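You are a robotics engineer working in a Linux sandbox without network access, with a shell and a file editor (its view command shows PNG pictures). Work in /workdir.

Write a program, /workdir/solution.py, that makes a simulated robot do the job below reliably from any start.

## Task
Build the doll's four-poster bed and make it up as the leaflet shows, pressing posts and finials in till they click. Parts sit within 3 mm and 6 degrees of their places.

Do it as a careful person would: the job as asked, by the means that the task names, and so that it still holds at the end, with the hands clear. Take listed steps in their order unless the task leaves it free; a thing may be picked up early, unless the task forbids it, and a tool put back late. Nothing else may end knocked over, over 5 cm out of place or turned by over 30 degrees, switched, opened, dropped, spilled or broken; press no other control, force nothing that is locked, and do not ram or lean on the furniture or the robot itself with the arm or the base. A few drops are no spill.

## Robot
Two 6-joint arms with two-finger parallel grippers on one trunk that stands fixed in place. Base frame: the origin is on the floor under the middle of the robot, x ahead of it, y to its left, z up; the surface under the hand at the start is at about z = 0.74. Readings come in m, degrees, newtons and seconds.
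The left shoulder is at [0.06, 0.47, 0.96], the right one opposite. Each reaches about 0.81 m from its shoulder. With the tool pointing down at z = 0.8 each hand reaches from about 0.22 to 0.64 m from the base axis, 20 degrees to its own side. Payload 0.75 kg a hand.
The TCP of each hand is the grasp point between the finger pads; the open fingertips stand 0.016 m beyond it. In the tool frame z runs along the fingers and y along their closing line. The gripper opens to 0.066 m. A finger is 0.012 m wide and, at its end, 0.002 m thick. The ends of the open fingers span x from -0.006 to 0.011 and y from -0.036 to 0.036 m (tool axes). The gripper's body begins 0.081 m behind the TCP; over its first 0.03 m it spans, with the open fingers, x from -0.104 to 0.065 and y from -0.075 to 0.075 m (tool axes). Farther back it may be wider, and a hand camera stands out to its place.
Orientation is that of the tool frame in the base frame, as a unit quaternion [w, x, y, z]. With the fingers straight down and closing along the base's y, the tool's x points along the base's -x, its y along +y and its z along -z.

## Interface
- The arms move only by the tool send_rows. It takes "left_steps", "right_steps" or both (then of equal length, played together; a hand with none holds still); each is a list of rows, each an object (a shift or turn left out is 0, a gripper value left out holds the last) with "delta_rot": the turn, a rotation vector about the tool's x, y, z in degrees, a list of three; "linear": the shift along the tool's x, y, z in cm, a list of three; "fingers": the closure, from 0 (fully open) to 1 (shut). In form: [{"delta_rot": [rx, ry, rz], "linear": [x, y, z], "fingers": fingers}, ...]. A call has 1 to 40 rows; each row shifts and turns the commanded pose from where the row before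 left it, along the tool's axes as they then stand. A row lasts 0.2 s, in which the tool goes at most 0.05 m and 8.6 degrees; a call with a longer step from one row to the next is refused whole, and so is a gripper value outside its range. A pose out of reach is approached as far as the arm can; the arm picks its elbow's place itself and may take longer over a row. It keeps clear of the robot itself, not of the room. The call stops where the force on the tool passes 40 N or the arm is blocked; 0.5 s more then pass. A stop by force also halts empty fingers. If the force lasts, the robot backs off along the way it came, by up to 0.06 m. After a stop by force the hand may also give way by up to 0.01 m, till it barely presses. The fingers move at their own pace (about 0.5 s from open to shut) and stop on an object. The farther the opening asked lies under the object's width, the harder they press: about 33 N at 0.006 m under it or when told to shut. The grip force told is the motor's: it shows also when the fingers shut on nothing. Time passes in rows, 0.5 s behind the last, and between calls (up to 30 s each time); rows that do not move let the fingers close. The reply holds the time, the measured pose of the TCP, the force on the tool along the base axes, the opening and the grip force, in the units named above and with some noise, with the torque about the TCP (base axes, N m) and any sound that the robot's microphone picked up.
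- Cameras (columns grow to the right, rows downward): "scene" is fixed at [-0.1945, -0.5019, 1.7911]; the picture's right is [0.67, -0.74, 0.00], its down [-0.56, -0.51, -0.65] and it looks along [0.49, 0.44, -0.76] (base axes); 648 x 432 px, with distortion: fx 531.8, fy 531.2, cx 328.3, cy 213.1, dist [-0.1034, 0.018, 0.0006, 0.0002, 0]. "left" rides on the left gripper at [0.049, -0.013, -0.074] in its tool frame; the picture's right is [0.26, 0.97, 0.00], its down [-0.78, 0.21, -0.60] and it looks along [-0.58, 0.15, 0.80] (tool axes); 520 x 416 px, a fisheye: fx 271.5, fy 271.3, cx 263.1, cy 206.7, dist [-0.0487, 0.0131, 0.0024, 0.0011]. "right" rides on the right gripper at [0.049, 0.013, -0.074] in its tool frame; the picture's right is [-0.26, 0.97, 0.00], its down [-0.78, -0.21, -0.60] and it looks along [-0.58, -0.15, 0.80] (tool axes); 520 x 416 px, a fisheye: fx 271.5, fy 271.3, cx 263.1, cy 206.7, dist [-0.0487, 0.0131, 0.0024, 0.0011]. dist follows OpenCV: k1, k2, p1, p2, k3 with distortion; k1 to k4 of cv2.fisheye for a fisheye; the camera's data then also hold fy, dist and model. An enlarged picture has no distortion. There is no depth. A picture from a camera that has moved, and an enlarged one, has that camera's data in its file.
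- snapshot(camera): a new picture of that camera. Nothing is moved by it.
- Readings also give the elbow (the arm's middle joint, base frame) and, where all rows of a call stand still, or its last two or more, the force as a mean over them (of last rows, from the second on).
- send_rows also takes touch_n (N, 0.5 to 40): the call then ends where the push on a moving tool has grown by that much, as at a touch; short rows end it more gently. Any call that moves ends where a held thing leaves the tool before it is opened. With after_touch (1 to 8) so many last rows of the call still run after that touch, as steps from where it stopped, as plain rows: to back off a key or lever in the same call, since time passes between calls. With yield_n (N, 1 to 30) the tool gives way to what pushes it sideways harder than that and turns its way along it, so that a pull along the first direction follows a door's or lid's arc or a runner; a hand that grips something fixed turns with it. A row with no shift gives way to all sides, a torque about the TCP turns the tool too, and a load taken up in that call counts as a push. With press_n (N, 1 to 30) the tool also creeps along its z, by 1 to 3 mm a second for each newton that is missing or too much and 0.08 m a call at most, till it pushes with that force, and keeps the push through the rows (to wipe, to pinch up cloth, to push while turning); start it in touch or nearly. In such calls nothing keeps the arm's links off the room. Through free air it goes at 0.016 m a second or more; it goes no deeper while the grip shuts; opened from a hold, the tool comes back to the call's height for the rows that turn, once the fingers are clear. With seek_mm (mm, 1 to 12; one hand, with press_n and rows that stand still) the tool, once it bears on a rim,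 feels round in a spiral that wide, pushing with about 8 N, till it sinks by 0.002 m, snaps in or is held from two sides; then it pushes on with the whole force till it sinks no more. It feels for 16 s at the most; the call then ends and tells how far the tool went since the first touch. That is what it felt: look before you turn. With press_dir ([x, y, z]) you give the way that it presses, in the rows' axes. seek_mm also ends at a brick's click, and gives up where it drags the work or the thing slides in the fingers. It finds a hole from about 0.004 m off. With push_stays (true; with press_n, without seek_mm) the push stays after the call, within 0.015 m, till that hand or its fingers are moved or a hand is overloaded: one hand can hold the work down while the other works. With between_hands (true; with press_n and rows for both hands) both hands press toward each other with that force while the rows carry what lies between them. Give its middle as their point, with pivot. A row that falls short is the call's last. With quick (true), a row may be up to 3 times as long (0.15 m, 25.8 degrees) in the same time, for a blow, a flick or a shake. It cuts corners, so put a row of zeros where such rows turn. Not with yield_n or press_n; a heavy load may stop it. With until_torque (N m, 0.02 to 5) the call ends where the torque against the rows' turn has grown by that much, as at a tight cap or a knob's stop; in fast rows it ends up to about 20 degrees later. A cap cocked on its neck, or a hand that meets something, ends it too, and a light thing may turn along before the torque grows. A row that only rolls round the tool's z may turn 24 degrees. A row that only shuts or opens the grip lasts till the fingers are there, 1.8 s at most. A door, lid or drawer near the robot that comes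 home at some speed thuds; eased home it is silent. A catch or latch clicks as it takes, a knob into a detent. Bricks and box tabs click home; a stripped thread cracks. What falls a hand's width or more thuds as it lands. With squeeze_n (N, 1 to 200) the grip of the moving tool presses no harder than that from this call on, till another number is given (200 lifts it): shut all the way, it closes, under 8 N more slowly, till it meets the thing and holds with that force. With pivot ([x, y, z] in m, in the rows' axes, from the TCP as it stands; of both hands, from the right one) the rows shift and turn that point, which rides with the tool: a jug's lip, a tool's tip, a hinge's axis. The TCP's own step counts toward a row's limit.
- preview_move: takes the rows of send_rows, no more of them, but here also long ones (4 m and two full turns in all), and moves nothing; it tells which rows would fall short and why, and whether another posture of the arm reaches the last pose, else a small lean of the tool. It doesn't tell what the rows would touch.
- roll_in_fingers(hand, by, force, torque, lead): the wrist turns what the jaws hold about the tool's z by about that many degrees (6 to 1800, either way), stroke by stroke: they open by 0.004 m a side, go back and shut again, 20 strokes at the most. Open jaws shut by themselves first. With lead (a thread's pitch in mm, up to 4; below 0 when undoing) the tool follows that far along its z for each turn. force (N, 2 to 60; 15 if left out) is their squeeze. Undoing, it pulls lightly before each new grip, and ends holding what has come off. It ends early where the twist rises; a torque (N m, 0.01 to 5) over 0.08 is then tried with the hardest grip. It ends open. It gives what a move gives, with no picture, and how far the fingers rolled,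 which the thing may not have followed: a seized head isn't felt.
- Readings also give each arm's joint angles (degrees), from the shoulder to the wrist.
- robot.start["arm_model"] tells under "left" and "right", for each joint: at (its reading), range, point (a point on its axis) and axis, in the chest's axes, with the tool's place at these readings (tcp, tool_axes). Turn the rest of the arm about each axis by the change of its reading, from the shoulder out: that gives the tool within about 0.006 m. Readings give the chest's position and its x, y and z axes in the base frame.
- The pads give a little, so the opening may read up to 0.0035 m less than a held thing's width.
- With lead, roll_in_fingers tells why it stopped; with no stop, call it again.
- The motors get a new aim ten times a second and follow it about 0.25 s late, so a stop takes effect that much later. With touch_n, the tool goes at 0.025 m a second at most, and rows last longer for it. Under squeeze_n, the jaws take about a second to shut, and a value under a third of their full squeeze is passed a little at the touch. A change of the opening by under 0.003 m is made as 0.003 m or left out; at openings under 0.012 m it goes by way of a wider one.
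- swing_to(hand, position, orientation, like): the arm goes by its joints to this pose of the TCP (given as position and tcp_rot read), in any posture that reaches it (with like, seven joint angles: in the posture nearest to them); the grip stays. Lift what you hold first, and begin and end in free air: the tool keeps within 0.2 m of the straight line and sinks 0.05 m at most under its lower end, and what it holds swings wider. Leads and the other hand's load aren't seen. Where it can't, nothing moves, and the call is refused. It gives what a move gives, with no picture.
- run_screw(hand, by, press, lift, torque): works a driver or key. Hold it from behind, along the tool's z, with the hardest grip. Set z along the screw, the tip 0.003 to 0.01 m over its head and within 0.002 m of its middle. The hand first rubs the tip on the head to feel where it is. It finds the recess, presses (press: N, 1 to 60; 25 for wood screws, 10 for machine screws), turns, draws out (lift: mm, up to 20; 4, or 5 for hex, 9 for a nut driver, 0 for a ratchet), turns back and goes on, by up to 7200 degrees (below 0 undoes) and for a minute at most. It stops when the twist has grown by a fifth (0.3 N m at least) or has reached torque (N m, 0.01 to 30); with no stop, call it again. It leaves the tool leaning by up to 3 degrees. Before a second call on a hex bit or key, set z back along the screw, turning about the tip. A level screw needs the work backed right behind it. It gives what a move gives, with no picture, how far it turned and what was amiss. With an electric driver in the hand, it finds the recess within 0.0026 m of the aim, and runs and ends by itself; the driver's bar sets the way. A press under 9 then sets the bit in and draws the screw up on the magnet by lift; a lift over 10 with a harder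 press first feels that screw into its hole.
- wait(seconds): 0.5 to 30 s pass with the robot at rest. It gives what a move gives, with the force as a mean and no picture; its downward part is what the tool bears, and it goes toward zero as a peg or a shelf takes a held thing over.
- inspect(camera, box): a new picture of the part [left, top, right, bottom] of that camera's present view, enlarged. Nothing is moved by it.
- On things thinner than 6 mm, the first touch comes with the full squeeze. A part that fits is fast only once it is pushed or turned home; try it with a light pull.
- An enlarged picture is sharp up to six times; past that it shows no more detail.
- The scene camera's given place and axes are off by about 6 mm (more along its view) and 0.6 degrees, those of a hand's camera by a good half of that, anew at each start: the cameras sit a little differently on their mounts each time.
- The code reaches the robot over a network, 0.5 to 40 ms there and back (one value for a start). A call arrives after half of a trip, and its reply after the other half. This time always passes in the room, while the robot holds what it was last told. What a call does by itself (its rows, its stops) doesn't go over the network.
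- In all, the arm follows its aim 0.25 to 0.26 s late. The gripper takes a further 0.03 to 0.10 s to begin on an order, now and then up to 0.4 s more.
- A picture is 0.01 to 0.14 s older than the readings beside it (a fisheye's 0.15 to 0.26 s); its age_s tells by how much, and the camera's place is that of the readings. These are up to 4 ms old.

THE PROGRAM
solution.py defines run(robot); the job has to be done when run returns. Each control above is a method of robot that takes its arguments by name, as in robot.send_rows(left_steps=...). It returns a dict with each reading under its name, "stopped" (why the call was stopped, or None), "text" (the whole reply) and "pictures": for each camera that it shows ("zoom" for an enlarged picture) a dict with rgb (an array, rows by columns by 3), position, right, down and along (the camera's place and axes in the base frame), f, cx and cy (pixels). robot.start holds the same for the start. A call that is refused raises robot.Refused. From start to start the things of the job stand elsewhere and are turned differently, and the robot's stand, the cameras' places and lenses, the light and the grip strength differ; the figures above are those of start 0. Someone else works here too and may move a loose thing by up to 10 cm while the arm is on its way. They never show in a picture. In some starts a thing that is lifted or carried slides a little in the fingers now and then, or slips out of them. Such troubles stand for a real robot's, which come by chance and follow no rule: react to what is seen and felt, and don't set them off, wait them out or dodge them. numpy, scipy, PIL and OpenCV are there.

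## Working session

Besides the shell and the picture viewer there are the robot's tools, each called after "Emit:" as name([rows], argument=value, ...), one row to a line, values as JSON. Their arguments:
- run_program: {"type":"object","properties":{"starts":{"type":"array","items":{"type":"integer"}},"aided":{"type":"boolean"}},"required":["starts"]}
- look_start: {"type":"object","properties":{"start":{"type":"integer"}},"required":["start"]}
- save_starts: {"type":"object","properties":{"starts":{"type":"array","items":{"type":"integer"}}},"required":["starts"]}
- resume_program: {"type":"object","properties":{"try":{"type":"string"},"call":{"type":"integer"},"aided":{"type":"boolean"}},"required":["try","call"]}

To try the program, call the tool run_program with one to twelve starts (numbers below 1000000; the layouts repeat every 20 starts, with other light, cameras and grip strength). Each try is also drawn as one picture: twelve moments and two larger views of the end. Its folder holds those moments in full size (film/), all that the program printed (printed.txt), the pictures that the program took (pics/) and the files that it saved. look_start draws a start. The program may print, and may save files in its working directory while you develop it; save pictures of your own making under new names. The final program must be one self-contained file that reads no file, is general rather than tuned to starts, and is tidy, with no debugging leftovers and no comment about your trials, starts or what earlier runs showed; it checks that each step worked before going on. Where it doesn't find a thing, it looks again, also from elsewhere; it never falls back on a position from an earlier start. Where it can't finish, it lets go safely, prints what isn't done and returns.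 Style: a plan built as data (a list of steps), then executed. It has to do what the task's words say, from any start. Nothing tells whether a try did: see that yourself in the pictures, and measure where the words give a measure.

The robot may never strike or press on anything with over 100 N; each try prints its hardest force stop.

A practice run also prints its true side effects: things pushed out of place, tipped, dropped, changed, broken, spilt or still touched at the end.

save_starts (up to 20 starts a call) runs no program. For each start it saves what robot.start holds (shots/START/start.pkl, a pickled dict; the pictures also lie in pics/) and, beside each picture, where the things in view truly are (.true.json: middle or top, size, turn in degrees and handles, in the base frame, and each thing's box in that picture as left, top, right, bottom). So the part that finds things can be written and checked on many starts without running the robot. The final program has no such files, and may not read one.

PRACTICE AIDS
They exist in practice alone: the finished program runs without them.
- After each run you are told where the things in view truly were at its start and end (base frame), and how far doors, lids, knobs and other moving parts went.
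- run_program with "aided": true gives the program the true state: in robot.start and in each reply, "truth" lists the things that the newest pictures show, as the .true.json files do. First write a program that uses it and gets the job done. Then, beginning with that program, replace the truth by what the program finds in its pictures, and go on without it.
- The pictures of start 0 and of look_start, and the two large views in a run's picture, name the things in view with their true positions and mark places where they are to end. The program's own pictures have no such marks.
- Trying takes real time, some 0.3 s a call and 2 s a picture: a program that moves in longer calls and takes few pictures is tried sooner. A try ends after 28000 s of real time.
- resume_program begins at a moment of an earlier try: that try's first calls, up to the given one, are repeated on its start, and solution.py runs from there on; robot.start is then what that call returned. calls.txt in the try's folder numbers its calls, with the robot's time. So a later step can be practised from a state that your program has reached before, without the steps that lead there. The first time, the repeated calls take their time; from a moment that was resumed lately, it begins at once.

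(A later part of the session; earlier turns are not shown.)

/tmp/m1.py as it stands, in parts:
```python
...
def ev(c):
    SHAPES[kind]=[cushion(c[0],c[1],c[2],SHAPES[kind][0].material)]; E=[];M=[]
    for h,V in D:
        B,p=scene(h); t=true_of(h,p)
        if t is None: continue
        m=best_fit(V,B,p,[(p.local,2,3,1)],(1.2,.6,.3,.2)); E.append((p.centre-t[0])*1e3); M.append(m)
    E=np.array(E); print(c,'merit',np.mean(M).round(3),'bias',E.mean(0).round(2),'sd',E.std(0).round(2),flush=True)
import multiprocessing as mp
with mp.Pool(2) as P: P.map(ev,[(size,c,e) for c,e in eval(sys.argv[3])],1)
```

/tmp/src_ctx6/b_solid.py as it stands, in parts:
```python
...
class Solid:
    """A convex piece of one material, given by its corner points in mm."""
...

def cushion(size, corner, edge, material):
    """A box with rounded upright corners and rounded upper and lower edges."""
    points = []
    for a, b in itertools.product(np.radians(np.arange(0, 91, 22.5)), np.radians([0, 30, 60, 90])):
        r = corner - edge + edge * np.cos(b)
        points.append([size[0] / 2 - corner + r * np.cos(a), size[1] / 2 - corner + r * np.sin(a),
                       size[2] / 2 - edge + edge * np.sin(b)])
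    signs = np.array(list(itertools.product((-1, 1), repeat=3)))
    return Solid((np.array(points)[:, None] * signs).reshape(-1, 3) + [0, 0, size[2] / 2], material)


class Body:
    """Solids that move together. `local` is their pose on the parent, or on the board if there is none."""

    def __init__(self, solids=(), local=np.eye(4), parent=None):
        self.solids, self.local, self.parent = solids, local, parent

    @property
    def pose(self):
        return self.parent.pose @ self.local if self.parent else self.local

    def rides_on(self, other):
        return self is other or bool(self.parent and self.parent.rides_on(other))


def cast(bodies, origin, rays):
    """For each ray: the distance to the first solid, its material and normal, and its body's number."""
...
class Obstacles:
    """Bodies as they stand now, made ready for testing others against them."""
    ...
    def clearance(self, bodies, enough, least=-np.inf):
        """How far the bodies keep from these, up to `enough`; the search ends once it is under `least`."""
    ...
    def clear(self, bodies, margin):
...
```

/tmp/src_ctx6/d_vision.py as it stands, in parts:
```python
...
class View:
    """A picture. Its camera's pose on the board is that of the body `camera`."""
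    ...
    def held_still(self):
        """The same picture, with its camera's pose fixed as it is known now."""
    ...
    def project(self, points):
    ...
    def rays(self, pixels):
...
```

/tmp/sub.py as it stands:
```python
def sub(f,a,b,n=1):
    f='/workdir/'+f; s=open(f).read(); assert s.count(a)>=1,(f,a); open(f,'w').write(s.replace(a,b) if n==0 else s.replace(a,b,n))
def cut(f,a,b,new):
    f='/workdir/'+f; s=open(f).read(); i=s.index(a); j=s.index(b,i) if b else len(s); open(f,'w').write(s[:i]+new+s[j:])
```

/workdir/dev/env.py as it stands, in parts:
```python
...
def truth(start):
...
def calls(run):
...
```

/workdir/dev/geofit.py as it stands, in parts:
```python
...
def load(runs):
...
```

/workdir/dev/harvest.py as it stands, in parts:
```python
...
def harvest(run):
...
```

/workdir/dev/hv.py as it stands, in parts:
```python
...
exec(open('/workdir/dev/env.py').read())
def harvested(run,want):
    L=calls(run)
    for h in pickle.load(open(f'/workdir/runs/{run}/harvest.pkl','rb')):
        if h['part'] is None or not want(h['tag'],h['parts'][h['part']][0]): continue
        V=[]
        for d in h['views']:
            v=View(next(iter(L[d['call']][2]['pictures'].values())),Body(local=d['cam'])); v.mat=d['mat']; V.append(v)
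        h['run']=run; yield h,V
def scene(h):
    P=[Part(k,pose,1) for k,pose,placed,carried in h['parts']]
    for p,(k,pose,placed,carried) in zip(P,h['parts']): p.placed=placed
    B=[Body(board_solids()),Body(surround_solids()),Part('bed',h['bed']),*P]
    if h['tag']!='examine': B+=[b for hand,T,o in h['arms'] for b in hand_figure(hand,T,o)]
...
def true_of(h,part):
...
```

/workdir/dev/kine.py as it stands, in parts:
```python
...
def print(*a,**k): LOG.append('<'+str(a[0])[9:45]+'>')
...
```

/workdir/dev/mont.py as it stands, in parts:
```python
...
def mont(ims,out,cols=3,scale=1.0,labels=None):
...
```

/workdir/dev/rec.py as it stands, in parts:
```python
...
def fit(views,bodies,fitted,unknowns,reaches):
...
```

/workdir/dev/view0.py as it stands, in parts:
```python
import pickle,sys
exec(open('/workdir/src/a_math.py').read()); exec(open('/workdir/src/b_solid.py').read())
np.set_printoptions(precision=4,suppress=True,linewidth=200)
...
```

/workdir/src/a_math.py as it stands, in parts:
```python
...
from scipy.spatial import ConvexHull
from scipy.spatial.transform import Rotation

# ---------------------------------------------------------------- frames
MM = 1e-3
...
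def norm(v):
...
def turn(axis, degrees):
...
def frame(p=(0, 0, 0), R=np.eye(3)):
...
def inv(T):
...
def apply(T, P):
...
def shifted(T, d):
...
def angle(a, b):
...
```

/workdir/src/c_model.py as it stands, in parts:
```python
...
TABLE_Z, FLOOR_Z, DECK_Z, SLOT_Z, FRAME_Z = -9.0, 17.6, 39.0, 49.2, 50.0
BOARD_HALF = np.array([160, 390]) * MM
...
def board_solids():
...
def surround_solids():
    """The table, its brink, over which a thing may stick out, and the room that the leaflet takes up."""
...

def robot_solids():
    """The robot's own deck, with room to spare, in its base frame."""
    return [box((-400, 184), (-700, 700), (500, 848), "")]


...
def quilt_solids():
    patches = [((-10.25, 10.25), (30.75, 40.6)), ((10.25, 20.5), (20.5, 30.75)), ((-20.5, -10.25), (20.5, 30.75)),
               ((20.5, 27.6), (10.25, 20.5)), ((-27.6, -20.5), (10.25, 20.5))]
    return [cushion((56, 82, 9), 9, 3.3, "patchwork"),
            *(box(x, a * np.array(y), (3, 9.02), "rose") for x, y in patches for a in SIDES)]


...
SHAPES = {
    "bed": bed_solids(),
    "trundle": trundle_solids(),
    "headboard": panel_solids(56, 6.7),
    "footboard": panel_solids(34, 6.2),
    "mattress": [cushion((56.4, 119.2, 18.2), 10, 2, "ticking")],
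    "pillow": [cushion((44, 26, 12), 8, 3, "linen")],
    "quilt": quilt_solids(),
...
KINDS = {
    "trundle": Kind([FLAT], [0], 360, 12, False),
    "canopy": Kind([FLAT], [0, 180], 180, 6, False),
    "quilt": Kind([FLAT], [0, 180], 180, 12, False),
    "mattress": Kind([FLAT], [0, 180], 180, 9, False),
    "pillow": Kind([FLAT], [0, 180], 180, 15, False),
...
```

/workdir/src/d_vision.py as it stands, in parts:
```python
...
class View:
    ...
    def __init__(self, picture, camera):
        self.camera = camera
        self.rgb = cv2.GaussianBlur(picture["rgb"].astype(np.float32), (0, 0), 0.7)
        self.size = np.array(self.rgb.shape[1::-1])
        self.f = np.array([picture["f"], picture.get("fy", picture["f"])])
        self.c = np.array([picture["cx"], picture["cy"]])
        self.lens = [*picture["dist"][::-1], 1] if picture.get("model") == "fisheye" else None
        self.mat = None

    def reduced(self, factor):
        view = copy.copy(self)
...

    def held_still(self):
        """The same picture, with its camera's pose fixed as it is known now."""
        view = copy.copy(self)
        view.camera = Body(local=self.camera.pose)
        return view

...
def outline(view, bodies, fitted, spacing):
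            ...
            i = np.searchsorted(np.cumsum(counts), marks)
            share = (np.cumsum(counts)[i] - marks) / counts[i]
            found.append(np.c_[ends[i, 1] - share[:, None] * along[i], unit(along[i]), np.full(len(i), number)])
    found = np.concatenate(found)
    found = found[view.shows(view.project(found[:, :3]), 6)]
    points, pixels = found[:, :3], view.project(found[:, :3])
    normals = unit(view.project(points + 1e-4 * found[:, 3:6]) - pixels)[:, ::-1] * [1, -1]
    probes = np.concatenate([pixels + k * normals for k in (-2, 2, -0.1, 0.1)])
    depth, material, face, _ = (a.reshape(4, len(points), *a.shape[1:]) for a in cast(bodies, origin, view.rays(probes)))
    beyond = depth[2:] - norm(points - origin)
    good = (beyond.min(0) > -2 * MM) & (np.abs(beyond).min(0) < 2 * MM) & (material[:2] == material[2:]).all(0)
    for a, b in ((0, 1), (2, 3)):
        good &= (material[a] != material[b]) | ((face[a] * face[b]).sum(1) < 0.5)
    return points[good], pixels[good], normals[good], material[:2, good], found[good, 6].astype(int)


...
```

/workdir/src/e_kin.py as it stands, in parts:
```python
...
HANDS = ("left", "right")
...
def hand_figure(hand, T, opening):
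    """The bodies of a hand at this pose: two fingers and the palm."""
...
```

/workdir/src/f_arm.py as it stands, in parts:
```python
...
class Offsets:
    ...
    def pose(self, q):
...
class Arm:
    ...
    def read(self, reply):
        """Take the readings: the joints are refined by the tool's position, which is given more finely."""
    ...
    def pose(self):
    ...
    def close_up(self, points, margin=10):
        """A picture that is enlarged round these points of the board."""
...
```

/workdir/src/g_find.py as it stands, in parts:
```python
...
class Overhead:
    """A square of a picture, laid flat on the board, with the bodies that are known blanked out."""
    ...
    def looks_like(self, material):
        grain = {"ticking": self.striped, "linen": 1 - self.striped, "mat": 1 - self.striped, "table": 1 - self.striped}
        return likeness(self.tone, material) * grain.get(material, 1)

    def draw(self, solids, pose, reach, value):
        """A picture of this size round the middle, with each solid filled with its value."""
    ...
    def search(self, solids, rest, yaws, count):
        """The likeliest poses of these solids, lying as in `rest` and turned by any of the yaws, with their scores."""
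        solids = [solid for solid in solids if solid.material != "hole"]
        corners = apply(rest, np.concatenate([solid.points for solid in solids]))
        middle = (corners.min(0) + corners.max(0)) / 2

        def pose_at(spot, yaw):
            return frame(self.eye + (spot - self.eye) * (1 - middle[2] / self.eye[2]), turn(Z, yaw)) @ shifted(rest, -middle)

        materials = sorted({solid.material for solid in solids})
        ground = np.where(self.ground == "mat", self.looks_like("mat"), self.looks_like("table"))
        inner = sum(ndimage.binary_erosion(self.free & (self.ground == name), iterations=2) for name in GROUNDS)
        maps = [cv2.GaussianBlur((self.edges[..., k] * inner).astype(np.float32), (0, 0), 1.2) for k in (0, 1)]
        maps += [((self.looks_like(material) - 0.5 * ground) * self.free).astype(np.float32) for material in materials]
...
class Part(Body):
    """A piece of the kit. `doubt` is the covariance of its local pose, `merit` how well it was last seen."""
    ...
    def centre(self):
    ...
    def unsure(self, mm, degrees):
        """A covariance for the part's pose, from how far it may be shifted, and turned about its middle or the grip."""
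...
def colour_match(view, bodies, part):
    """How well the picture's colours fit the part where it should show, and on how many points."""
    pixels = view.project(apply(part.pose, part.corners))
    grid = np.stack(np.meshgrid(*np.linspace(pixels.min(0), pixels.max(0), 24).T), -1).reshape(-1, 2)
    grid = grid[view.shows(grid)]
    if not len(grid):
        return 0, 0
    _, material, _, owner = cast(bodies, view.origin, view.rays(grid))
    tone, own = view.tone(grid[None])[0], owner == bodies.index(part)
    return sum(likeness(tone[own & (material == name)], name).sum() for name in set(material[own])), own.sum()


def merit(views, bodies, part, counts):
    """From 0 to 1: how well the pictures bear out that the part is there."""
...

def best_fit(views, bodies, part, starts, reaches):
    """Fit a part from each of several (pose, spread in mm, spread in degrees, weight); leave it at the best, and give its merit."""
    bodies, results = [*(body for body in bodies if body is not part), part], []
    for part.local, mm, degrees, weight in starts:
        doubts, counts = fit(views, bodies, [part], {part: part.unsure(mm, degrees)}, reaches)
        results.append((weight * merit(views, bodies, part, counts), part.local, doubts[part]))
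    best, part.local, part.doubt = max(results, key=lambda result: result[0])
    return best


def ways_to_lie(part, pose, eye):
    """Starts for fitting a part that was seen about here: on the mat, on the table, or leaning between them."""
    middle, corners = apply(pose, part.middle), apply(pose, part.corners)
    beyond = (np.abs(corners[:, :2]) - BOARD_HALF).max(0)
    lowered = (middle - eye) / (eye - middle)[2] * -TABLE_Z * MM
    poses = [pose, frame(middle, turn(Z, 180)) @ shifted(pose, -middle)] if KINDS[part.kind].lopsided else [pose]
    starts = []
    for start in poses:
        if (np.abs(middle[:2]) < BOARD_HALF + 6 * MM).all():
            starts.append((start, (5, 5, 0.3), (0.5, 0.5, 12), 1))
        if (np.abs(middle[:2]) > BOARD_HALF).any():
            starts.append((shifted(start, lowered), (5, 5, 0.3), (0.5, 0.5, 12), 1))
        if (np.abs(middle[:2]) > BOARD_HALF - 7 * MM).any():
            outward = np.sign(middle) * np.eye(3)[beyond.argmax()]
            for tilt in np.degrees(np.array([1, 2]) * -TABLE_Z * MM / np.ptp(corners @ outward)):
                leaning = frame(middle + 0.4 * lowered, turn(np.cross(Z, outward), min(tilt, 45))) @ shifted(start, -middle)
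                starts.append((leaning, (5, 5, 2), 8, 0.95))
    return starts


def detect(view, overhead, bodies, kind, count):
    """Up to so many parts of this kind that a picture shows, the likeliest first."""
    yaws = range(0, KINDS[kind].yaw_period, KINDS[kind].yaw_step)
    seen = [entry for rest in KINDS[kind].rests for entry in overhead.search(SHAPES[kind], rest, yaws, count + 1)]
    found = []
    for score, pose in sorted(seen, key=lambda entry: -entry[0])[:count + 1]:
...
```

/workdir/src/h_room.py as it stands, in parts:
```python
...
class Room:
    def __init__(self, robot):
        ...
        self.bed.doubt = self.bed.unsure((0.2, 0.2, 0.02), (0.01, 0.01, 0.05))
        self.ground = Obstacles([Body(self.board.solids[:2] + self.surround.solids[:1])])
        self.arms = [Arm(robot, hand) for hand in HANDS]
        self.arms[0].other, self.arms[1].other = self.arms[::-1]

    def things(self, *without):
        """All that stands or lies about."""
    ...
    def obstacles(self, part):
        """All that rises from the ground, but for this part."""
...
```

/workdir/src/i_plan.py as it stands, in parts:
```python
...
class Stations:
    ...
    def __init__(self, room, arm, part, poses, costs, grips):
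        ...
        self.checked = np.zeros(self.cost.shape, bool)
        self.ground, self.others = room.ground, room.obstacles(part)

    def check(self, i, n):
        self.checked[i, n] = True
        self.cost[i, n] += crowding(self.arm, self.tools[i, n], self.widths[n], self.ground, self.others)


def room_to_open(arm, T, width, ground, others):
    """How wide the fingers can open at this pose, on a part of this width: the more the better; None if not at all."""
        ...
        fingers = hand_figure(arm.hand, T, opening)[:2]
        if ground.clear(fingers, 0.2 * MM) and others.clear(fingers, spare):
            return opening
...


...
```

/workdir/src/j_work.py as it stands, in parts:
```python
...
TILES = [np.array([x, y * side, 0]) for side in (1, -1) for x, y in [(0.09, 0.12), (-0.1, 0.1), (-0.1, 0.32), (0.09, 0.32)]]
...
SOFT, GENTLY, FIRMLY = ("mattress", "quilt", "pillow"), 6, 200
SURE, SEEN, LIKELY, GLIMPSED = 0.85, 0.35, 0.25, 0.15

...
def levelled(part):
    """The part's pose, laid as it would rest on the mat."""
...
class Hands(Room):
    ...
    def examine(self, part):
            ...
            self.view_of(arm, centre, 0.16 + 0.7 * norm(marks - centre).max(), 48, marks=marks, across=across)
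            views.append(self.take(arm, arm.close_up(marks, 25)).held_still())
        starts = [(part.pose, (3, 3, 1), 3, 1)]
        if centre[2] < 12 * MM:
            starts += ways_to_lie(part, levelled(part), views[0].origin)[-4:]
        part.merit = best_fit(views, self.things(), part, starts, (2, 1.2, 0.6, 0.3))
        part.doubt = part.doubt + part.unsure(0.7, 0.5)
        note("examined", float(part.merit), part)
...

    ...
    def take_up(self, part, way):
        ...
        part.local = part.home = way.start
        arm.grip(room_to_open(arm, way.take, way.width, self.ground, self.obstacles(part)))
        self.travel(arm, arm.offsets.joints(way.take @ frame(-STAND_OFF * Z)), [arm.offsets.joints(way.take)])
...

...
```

```bash
cd /workdir; cat > /tmp/t2.py <<'E'
exec(open('/workdir/dev/env.py').read())
ims=[];lab=[]
for s in (7,15,8,0,16,18):
    tr,O=truth(s)
    for c in ('left','right','scene'):
        for t in json.load(open(f'/workdir/shots/{s}/pics/000_{c}.true.json'))['things']:
            p=(np.array(t['centre'])-O)*1e3
            if 'finial' in t['name'] and p[2]<3:
                im=cv2.imread(f'/workdir/shots/{s}/pics/000_{c}.png')[...,::-1]; b=np.array(t['box']); m=(b[:2]+b[2:])/2; h=26 if c!='scene' else 16
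                ims.append(cv2.resize(cv2.getRectSubPix(np.ascontiguousarray(im),(2*h,2*h),tuple(map(float,m))),(250,250),interpolation=cv2.INTER_CUBIC)); lab.append(f'{s}{c[0]}')
mont(ims,'/tmp/a.png',6,1,lab)
E
python3 /tmp/t2.py
```

```text
Traceback (most recent call last):
  File "/tmp/t2.py", line 9, in <module>
    im=cv2.imread(f'/workdir/shots/{s}/pics/000_{c}.png')[...,::-1]; b=np.array(t['box']); m=(b[:2]+b[2:])/2; h=26 if c!='scene' else 16
                                                                                ~^^^^^^^
KeyError: 'box'
```

View /tmp/a.png

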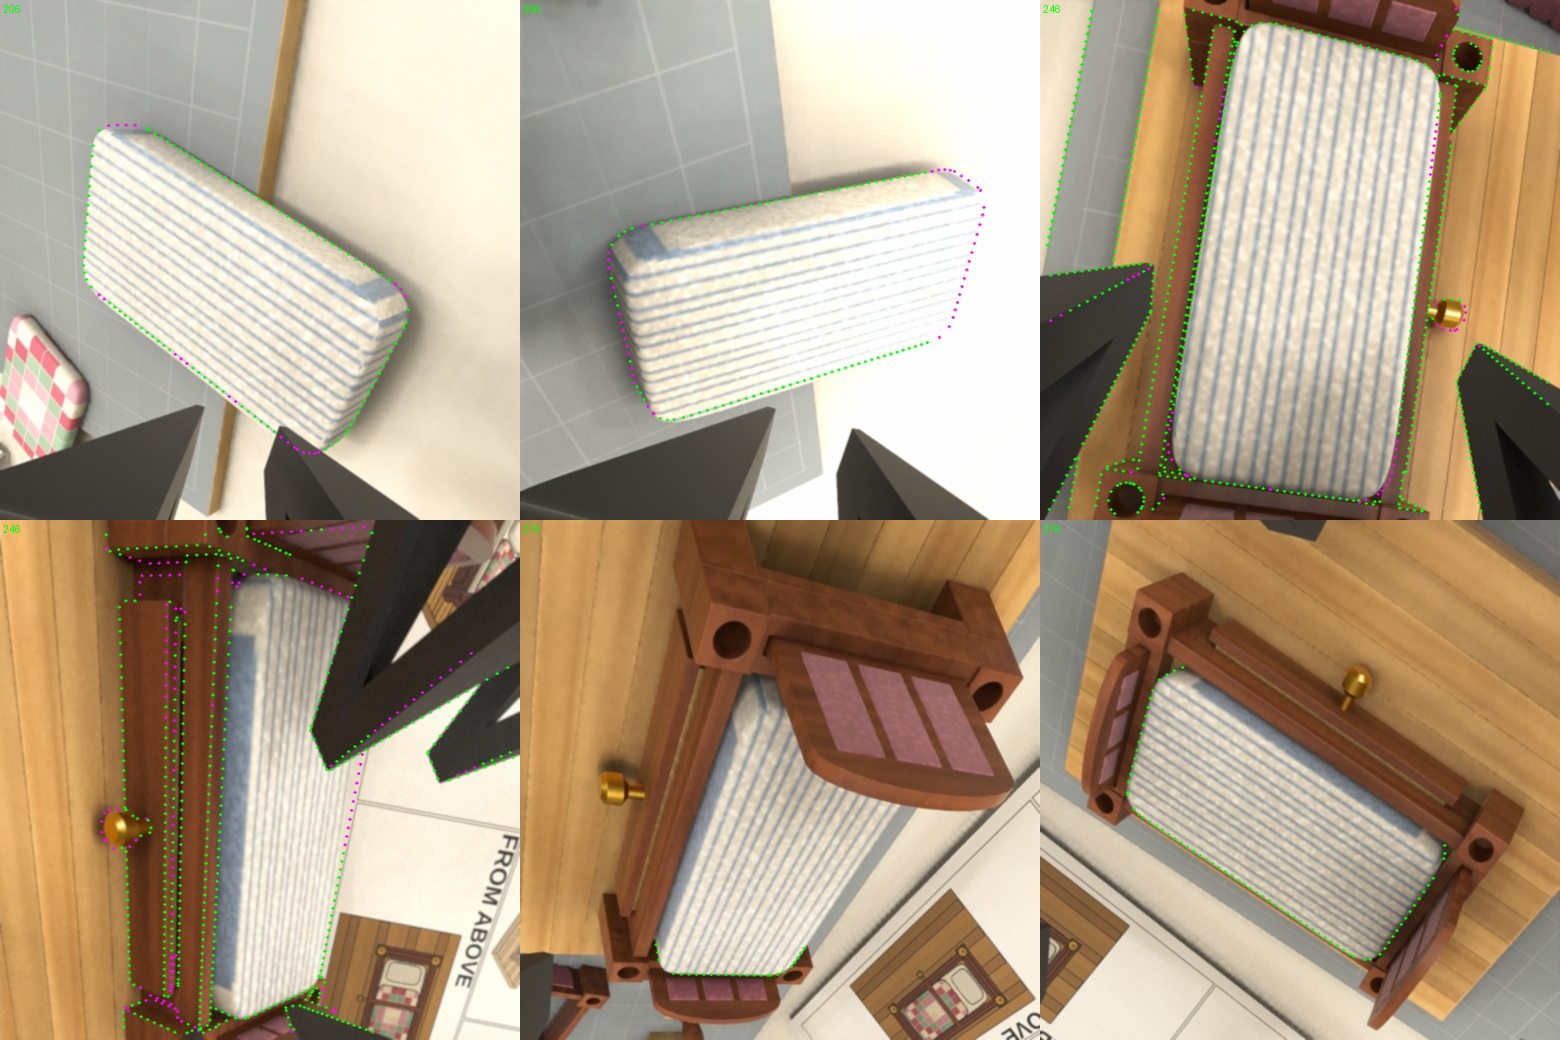

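```bash
cd /workdir; python3 - <<'E'
exec(open('/tmp/sub.py').read())
# the ground is one constant
sub('src/c_model.py','''def robot_solids():''','''GROUND = Obstacles([Body(board_solids()[:2] + surround_solids()[:1])])


def robot_solids():''')
sub('src/h_room.py',"        self.ground = Obstacles([Body(self.board.solids[:2] + self.surround.solids[:1])])\n","")
sub('src/i_plan.py',"self.ground, self.others = room.ground, room.obstacles(part)","self.others = room.obstacles(part)")
sub('src/i_plan.py',"self.widths[n], self.ground, self.others)","self.widths[n], self.others)")
sub('src/i_plan.py',"width, ground, others)","width, others)",0)
sub('src/i_plan.py',"ground.clear(","GROUND.clear(",0)
sub('src/j_work.py',"self.ground, self.obstacles(part)","self.obstacles(part)",0)
cut('src/g_find.py','def best_fit(','def detect(','''def best_fit(views, bodies, part, starts, reaches):
    """Fit a part from each of several (pose, spread in mm, spread in degrees, weight); leave it at the best, and give its merit."""
    bodies, results = [*(body for body in bodies if body is not part), part], []
    for part.local, mm, degrees, weight in starts:
        doubts, counts = fit(views, bodies, [part], {part: part.unsure(mm, degrees)}, reaches)
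        sunk = max(-GROUND.clearance([part], 0) - 2 * MM, 0)
        results.append((weight * merit(views, bodies, part, counts) / (1 + sunk / (6 * MM)), part.local, doubts[part]))
    best, part.local, part.doubt = max(results, key=lambda result: result[0])
    return best


def ways_to_lie(part, pose, eye):
    """Starts for fitting a part that was seen about here: on the mat, on the table, or leaning between them."""
    middle, starts = apply(pose, part.middle), []
    axis = (np.abs(middle[:2]) - BOARD_HALF).argmax()
    outward, beyond = np.sign(middle) * np.eye(3)[axis], abs(middle[axis]) - BOARD_HALF[axis]
    lowered = (middle - eye) / (eye - middle)[2] * -TABLE_Z * MM
    for yaw in (0, 180) if KINDS[part.kind].lopsided else (0,):
        start = frame(middle, turn(Z, yaw)) @ shifted(pose, -middle)
        extent = np.ptp(apply(start, part.corners) @ outward)
        if beyond < 15 * MM:
            starts.append((shifted(start, -max(beyond, 0) * outward), (5, 5, 0.3), (0.5, 0.5, 12), 1))
        if beyond + lowered @ outward > extent / 2 - 10 * MM:
            starts.append((shifted(start, lowered), (5, 5, 0.3), (0.5, 0.5, 12), 1))
        if -7 * MM < beyond < extent / 2 + 7 * MM:
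            for tilt in np.degrees(np.array([1, 2]) * -TABLE_Z * MM / extent):
                leaning = frame(middle + 0.4 * lowered, turn(np.cross(Z, outward), min(tilt, 45))) @ shifted(start, -middle)
                starts.append((leaning, (5, 5, 2), 8, 0.95))
    return starts


''')
sub('src/j_work.py',"ways_to_lie(part, levelled(part), views[0].origin)[-4:]","ways_to_lie(part, levelled(part), part.centre + Z)")
E
cat > /tmp/m2.py <<'E'
exec(open('/workdir/dev/hv.py').read())
for r in (54,30,24):
  for h,V in harvested(f'030_start{r}',lambda t,k:t=='examine' and k in('mattress','pillow','trundle')):
    B,p=scene(h); t=true_of(h,p)
    if p.centre[2]>.012 or (p.kind=='trundle' and h['n']!=62): continue
    S=[(p.pose,(3,3,1),3,1)]+ways_to_lie(p,levelled(p),p.centre+Z); o=[]
    for s in S:
        m=best_fit(V,B,p,[s],(2,1.2,.6,.3)); o.append(f'{m:.2f} {((p.centre-t[0])*1e3).round().astype(int)} t{angle(p.pose[:3,2],Z):.0f}')
    print(r,h['n'],p.kind,t[2],' | '.join(o))
E
export OMP_NUM_THREADS=1 OPENBLAS_NUM_THREADS=1; python3 /tmp/m2.py
```

```text
Traceback (most recent call last):
  File "/tmp/m2.py", line 4, in <module>
    B,p=scene(h); t=true_of(h,p)
                    ~~~~~~~^^^^^
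  File "<string>", line 20, in true_of
  File "<string>", line 20, in <lambda>
TypeError: unsupported operand type(s) for -: 'float' and 'NoneType'
```

```bash
cd /workdir; sed -i "s/h\['run'\]=run; yield h,V/h['run']=run; h['O']=truth(int(run.split('start')[1]))[1]; yield h,V/" dev/hv.py; export OMP_NUM_THREADS=1 OPENBLAS_NUM_THREADS=1; python3 /tmp/m2.py
```

```text
54 333 mattress 0 0.47 [ 0  8 -4] t23 | 0.41 [ 1 -2  0] t0 | 0.40 [-1  6 -4] t17 | 0.40 [-1  8 -4] t24
54 353 mattress 0 0.20 [ 3 11 -3] t32 | 0.20 [5 6 0] t0 | 0.25 [ 3  8 -4] t22 | 0.31 [ 3  7 -3] t25
54 359 mattress 0 0.29 [ 0 13 -7] t26 | 0.49 [0 0 0] t0 | 0.30 [ 0 14 -8] t15 | 0.29 [ 0 14 -8] t15
54 365 mattress 0 0.22 [ 1 16 -7] t27 | 0.40 [1 0 0] t0 | 0.14 [ 2 16 -4] t4 | 0.21 [ 1 16 -7] t27
54 371 mattress 0 0.31 [ 1 17 -9] t19 | 0.64 [0 0 0] t1 | 0.28 [ 1 17 -9] t19 | 0.39 [ 0 13 -5] t21
54 377 mattress 0 0.26 [ 4 14 -8] t28 | 0.44 [5 7 0] t0 | 0.25 [ 6 12 -4] t6 | 0.21 [ 4 11 -5] t24
54 383 mattress 0 0.20 [ 4 13 -9] t21 | 0.62 [0 0 0] t0 | 0.35 [ 3 13 -2] t3 | 0.26 [ 4 14 -3] t15
54 389 mattress 0 0.21 [ 3 14 -9] t22 | 0.54 [1 1 0] t0 | 0.19 [ 2 13 -3] t2 | 0.30 [ 0 14 -3] t17
30 287 mattress 0 0.54 [0 0 0] t3 | 0.54 [0 0 0] t0
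30 334 pillow 21 0.74 [0 0 0] t21 | 0.38 [2 0 2] t0 | 0.73 [0 0 0] t21 | 0.71 [0 0 0] t21
24 62 trundle 0 0.28 [  2 -10   0] t0 | 0.28 [  2 -10   0] t0
```

```bash
cd /workdir; cat > /tmp/m3.py <<'E'
exec(open('/workdir/dev/hv.py').read())
ims=[]
for h,V in harvested(f'030_start54',lambda t,k:t=='examine' and k=='mattress'):
    if h['n'] not in (333,353,377): continue
    B,p=scene(h); t=true_of(h,p); p.local=frame(t[0]*[1,1,0],turn(Z,t[1])); print(best_fit(V,B,p,[(p.pose,1,1,1)],(.6,.3)),p.centre-t[0])
    ims+=[cv2.resize(draw(v,B,[p],1),(520,520)) for v in V]
mont(ims,'/tmp/a.png',3,1)
E
python3 /tmp/m3.py
```

```text
0.4205499143788714 [ 0.0003 -0.0003  0.0001]
0.42160456568433863 [0.0006 0.     0.0003]
0.559674742979719 [ 0.0004 -0.0002  0.0003]
```

View /tmp/a.png

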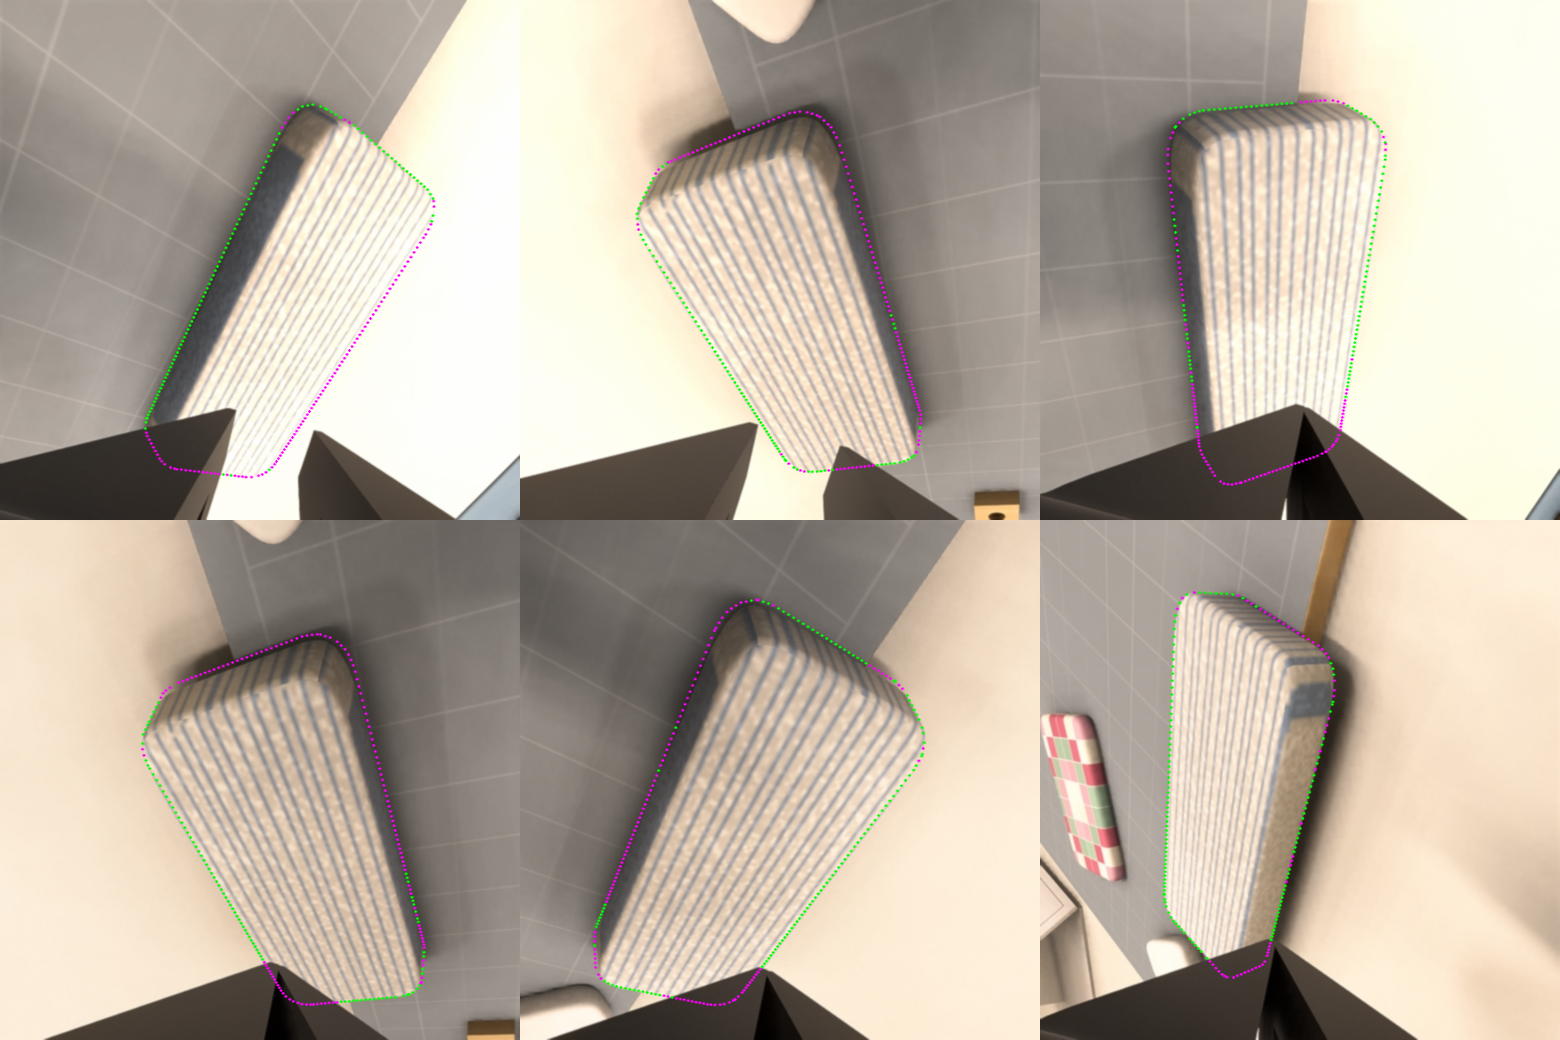

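```bash
cd /workdir; python3 - <<'E'
exec(open('/tmp/sub.py').read())
cut('src/b_solid.py','def cushion(','class Body','''def cushion(size, corner, edge, material, side_material=None):
    """A box with rounded upright corners and rounded upper and lower edges; its sides may be of other stuff."""
    def layers(*degrees):
        points = []
        for a, b in itertools.product(np.radians(np.arange(0, 91, 22.5)), np.radians(degrees)):
            r = corner - edge + edge * np.cos(b)
            z = edge * (1 + np.sin(b)) + (size[2] - 2 * edge) * (b > 0)
            points += [[u * (size[0] / 2 - corner + r * np.cos(a)), v * (size[1] / 2 - corner + r * np.sin(a)), z]
                       for u in (-1, 1) for v in (-1, 1)]
        return points

    if side_material:
        return [Solid(layers(30, 60, 90), material), Solid(layers(-90, -60, -30, 0, 1e-6, 30), side_material)]
    return [Solid(layers(-90, -60, -30, 0, 1e-6, 30, 60, 90), material)]


''')
sub('src/c_model.py','[cushion((56.4, 119.2, 18.2), 10, 2, "ticking")]','cushion((56.4, 119.2, 18.2), 10, 2, "ticking", "band")')
sub('src/c_model.py','[cushion((44, 26, 12), 8, 3, "linen")]','cushion((44, 26, 12), 8, 3, "linen")')
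sub('src/c_model.py','[cushion((56, 82, 9)','[*cushion((56, 82, 9)')
sub('src/d_vision.py','''    "linen":''','''    "band": ((0.0, 0.0, -0.3), (0.14, 0.15, 0.6)),
    "linen":''')
sub('src/d_vision.py','''        self.mat = None

''','''        self.mat, self.blinds = None, []

''')
sub('src/d_vision.py','''    def held_still(self):
        """The same picture, with its camera's pose fixed as it is known now."""
        view = copy.copy(self)
        view.camera = Body(local=self.camera.pose)
''','''    def held_still(self, blinds=()):
        """The same picture, with its camera and these bodies, which hide part of it, fixed as they are known now."""
        view = copy.copy(self)
        view.camera, view.blinds = Body(local=self.camera.pose), [Body(body.solids, body.pose) for body in blinds]
''')
sub('src/d_vision.py',"for a in cast(bodies, origin, view.rays(probes)))","for a in cast(bodies + view.blinds, origin, view.rays(probes)))")
sub('src/g_find.py',"cast(bodies, view.origin, view.rays(grid))","cast(bodies + view.blinds, view.origin, view.rays(grid))")
sub('src/j_work.py',"arm.close_up(marks, 25)).held_still())","arm.close_up(marks, 25)).held_still(arm.bodies))")
sub('src/g_find.py','''        solids = [solid for solid in solids if solid.material != "hole"]
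        corners = apply(rest, np.concatenate([solid.points for solid in solids]))
''','''        corners = apply(rest, np.concatenate([solid.points for solid in solids]))
        solids = [solid for solid in solids if solid.material != "hole"]
''')
sub('dev/hv.py',"def harvested(run,want):","from scipy.spatial.transform import Rotation\ndef harvested(run,want):")
sub('dev/hv.py',"v.mat=d['mat']; V.append(v)","""v.mat=d['mat']; V.append(v)
            if h['tag']=='examine':
                hand=L[d['call']][1]['camera']; i=HANDS.index(hand); k=d['call']
                while hand+'_width' not in L[k][2]: k-=1
                mount=[inv(x['arms'][i][1])@w['cam'] for x in H for w in x['views'] if w['hand']==[hand]][0]
                v.blinds=hand_figure(hand,d['cam']@inv(mount),L[k][2][hand+'_width'])[:2]""")
sub('dev/hv.py',"    for h in pickle.load(open(f'/workdir/runs/{run}/harvest.pkl','rb')):","    H=load_harvest(run)\n    for h in H:")
sub('dev/hv.py',"def harvested(","""def load_harvest(run):
    f=open(f'/workdir/runs/{run}/harvest.pkl','rb'); H=[]
    while True:
        try: x=pickle.load(f); H+=x if isinstance(x,list) else [x]
        except EOFError: return H
def harvested(""")
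E
export OMP_NUM_THREADS=1 OPENBLAS_NUM_THREADS=1; python3 /tmp/m2.py; sed -i 's/SHAPES\[kind\]=\[cushion(c\[0\],c\[1\],c\[2\],SHAPES\[kind\]\[0\].material)\]/SHAPES[kind]=cushion(c[0],c[1],c[2],SHAPES[kind][0].material,c[3])/; s/(size,c,e) for c,e in/(size,c,e,m) for c,e,m in/' /tmp/m1.py; python3 /tmp/m1.py mattress "(56.4,119.2,18.2)" "[(10,2,None),(10,2,'band'),(10,2.8,'band'),(10,1.4,'band')]"; python3 /tmp/m1.py pillow "(44,26,12)" "[(8,3,None),(8,3,'band')]"
```

```text
54 333 mattress 0 0.37 [-1  8 -5] t22 | 0.63 [-1  0  0] t1 | 0.36 [-2  5 -5] t14 | 0.44 [-1  6 -4] t19
54 353 mattress 0 0.33 [ 3 12 -6] t27 | 0.42 [0 4 0] t0 | 0.32 [ 2  6 -4] t20 | 0.33 [ 3  8 -4] t24
54 359 mattress 0 0.29 [ 1 14 -8] t24 | 0.38 [0 5 0] t0 | 0.35 [ 1 14 -5] t8 | 0.26 [ 0 12 -5] t17
54 365 mattress 0 0.28 [ 0 16 -7] t27 | 0.36 [0 4 0] t0 | 0.42 [ 2 12 -4] t17 | 0.22 [ 2 12 -4] t24
54 371 mattress 0 0.28 [ 2 16 -8] t19 | 0.48 [0 5 0] t0 | 0.48 [ 0 16 -1] t4 | 0.31 [ 2 15 -7] t20
54 377 mattress 0 0.22 [ 3 13 -8] t26 | 0.43 [0 5 0] t0 | 0.31 [ 2 15 -4] t9 | 0.41 [ 3 14 -3] t19
54 383 mattress 0 0.23 [ 4 12 -7] t20 | 0.69 [ 1 -1  1] t2 | 0.45 [ 2 13 -4] t9 | 0.44 [ 1 13 -1] t13
54 389 mattress 0 0.18 [ 3 14 -9] t25 | 0.65 [ 1 -1  1] t2 | 0.46 [ 1 14 -3] t9 | 0.45 [ 1 14 -2] t10
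30 287 mattress 0 0.62 [-1  1 -1] t2 | 0.61 [-1  1  0] t2
30 334 pillow 21 0.75 [0 0 0] t21 | 0.36 [1 0 2] t0 | 0.72 [0 0 0] t21 | 0.71 [0 0 0] t21
24 62 trundle 0 0.29 [  2 -10   0] t0 | 0.28 [  2 -10   0] t0
34
((56.4, 119.2, 18.2), 10, 2, None) merit 0.747 bias [-0.25  0.56  0.43] sd [0.95 0.87 0.76]
((56.4, 119.2, 18.2), 10, 2, 'band') merit 0.736 bias [-0.02  0.81  0.37] sd [0.73 1.03 1.03]
((56.4, 119.2, 18.2), 10, 2.8, 'band') merit 0.744 bias [-0.13  0.83  0.79] sd [0.73 1.04 1.01]
((56.4, 119.2, 18.2), 10, 1.4, 'band') merit 0.731 bias [-0.09  0.72  0.24] sd [0.63 1.02 1.13]
10
((44, 26, 12), 8, 3, None) merit 0.632 bias [-0.52 -0.17  0.38] sd [0.35 0.37 0.79]
((44, 26, 12), 8, 3, 'band') merit 0.588 bias [-0.49 -0.06  0.3 ] sd [0.4  0.8  0.93]
```

```bash
cd /workdir; python3 - <<'E'
exec(open('/tmp/sub.py').read())
sub('src/j_work.py','''        part.merit = best_fit(views, self.things(), part, starts, (2, 1.2, 0.6, 0.3))
''','''        for shifts in ([0 * X], 6 * MM * np.array([0 * X, X, -X, Y, -Y])):
            tried = [(shifted(pose, shift), *rest) for pose, *rest in starts for shift in shifts]
            part.merit = best_fit(views, self.things(), part, tried, (2, 1.2, 0.6, 0.3))
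            if part.merit > PLAIN:
                break
''')
sub('src/j_work.py','SURE, SEEN, LIKELY, GLIMPSED = 0.85, 0.35, 0.25, 0.15','SURE, PLAIN, SEEN, LIKELY, GLIMPSED = 0.85, 0.6, 0.35, 0.25, 0.15')
sub('src/g_find.py','''        corners = apply(rest, np.concatenate([solid.points for solid in solids]))
        solids = [solid for solid in solids if solid.material != "hole"]
''','''        corners = apply(rest, np.concatenate([solid.points for solid in solids]))
        solids = [solid for solid in solids if solid.material not in ("hole", "band")]
''')
E
cat > /tmp/m4.py <<'E'
exec(open('/workdir/dev/hv.py').read())
def ev(variant):
  if variant=='plain': SHAPES['mattress']=cushion((56.4,119.2,18.2),10,2,'ticking')
  o=[]
  for r in (20,24,26,30,33,54):
    run=f'030_start{r}'; L=calls(run); tr,O=truth(r); t=[t for t in tr if 'mattress' in t['name']][0]; c=np.array(t['centre'])-O
    for h in load_harvest(run):
        if h['tag']!='scan' or h['n']>40: continue
        d=h['views'][0]; v=View(next(iter(L[d['call']][2]['pictures'].values())),Body(local=d['cam'])); v.mat=d['mat']
        pt=min(TILES,key=lambda p:norm(v.project(p)-v.size/2))
        if np.abs(pt-c)[:2].max()>.13: continue
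        B=[Body(board_solids()),Body(surround_solids()),Part('bed',h['bed']),*[Part(k,p) for k,p,_,_ in h['parts'][:6]],*[b for hand,T,w in h['arms'] for b in hand_figure(hand,T,w)]]
        f=detect(v,Overhead(v,B,pt,.17),B,'mattress',1)
        o.append(f'{r}:{f[0].merit:.2f}/{norm(f[0].centre-c)*1e3:.0f}' if f else f'{r}:none')
  print(variant,' '.join(o))
import multiprocessing as mp
with mp.Pool(2) as P: P.map(ev,['plain','band'],1)
E
export OMP_NUM_THREADS=1 OPENBLAS_NUM_THREADS=1; python3 /tmp/m4.py
```

```text
plain 20:1.19/1 24:1.20/1 24:0.66/4 24:0.59/1 24:0.72/1 26:0.82/0 26:none 26:none 26:0.97/2 30:1.07/1 33:1.37/0 33:0.52/4 33:none 33:0.86/3 54:0.51/3 54:1.03/2
band 20:0.98/3 24:0.91/4 24:0.97/1 24:0.60/1 24:1.28/1 26:1.38/1 26:none 26:none 26:1.12/1 30:1.32/1 33:1.42/1 33:0.76/1 33:none 33:0.91/3 54:0.54/2 54:0.86/1
```

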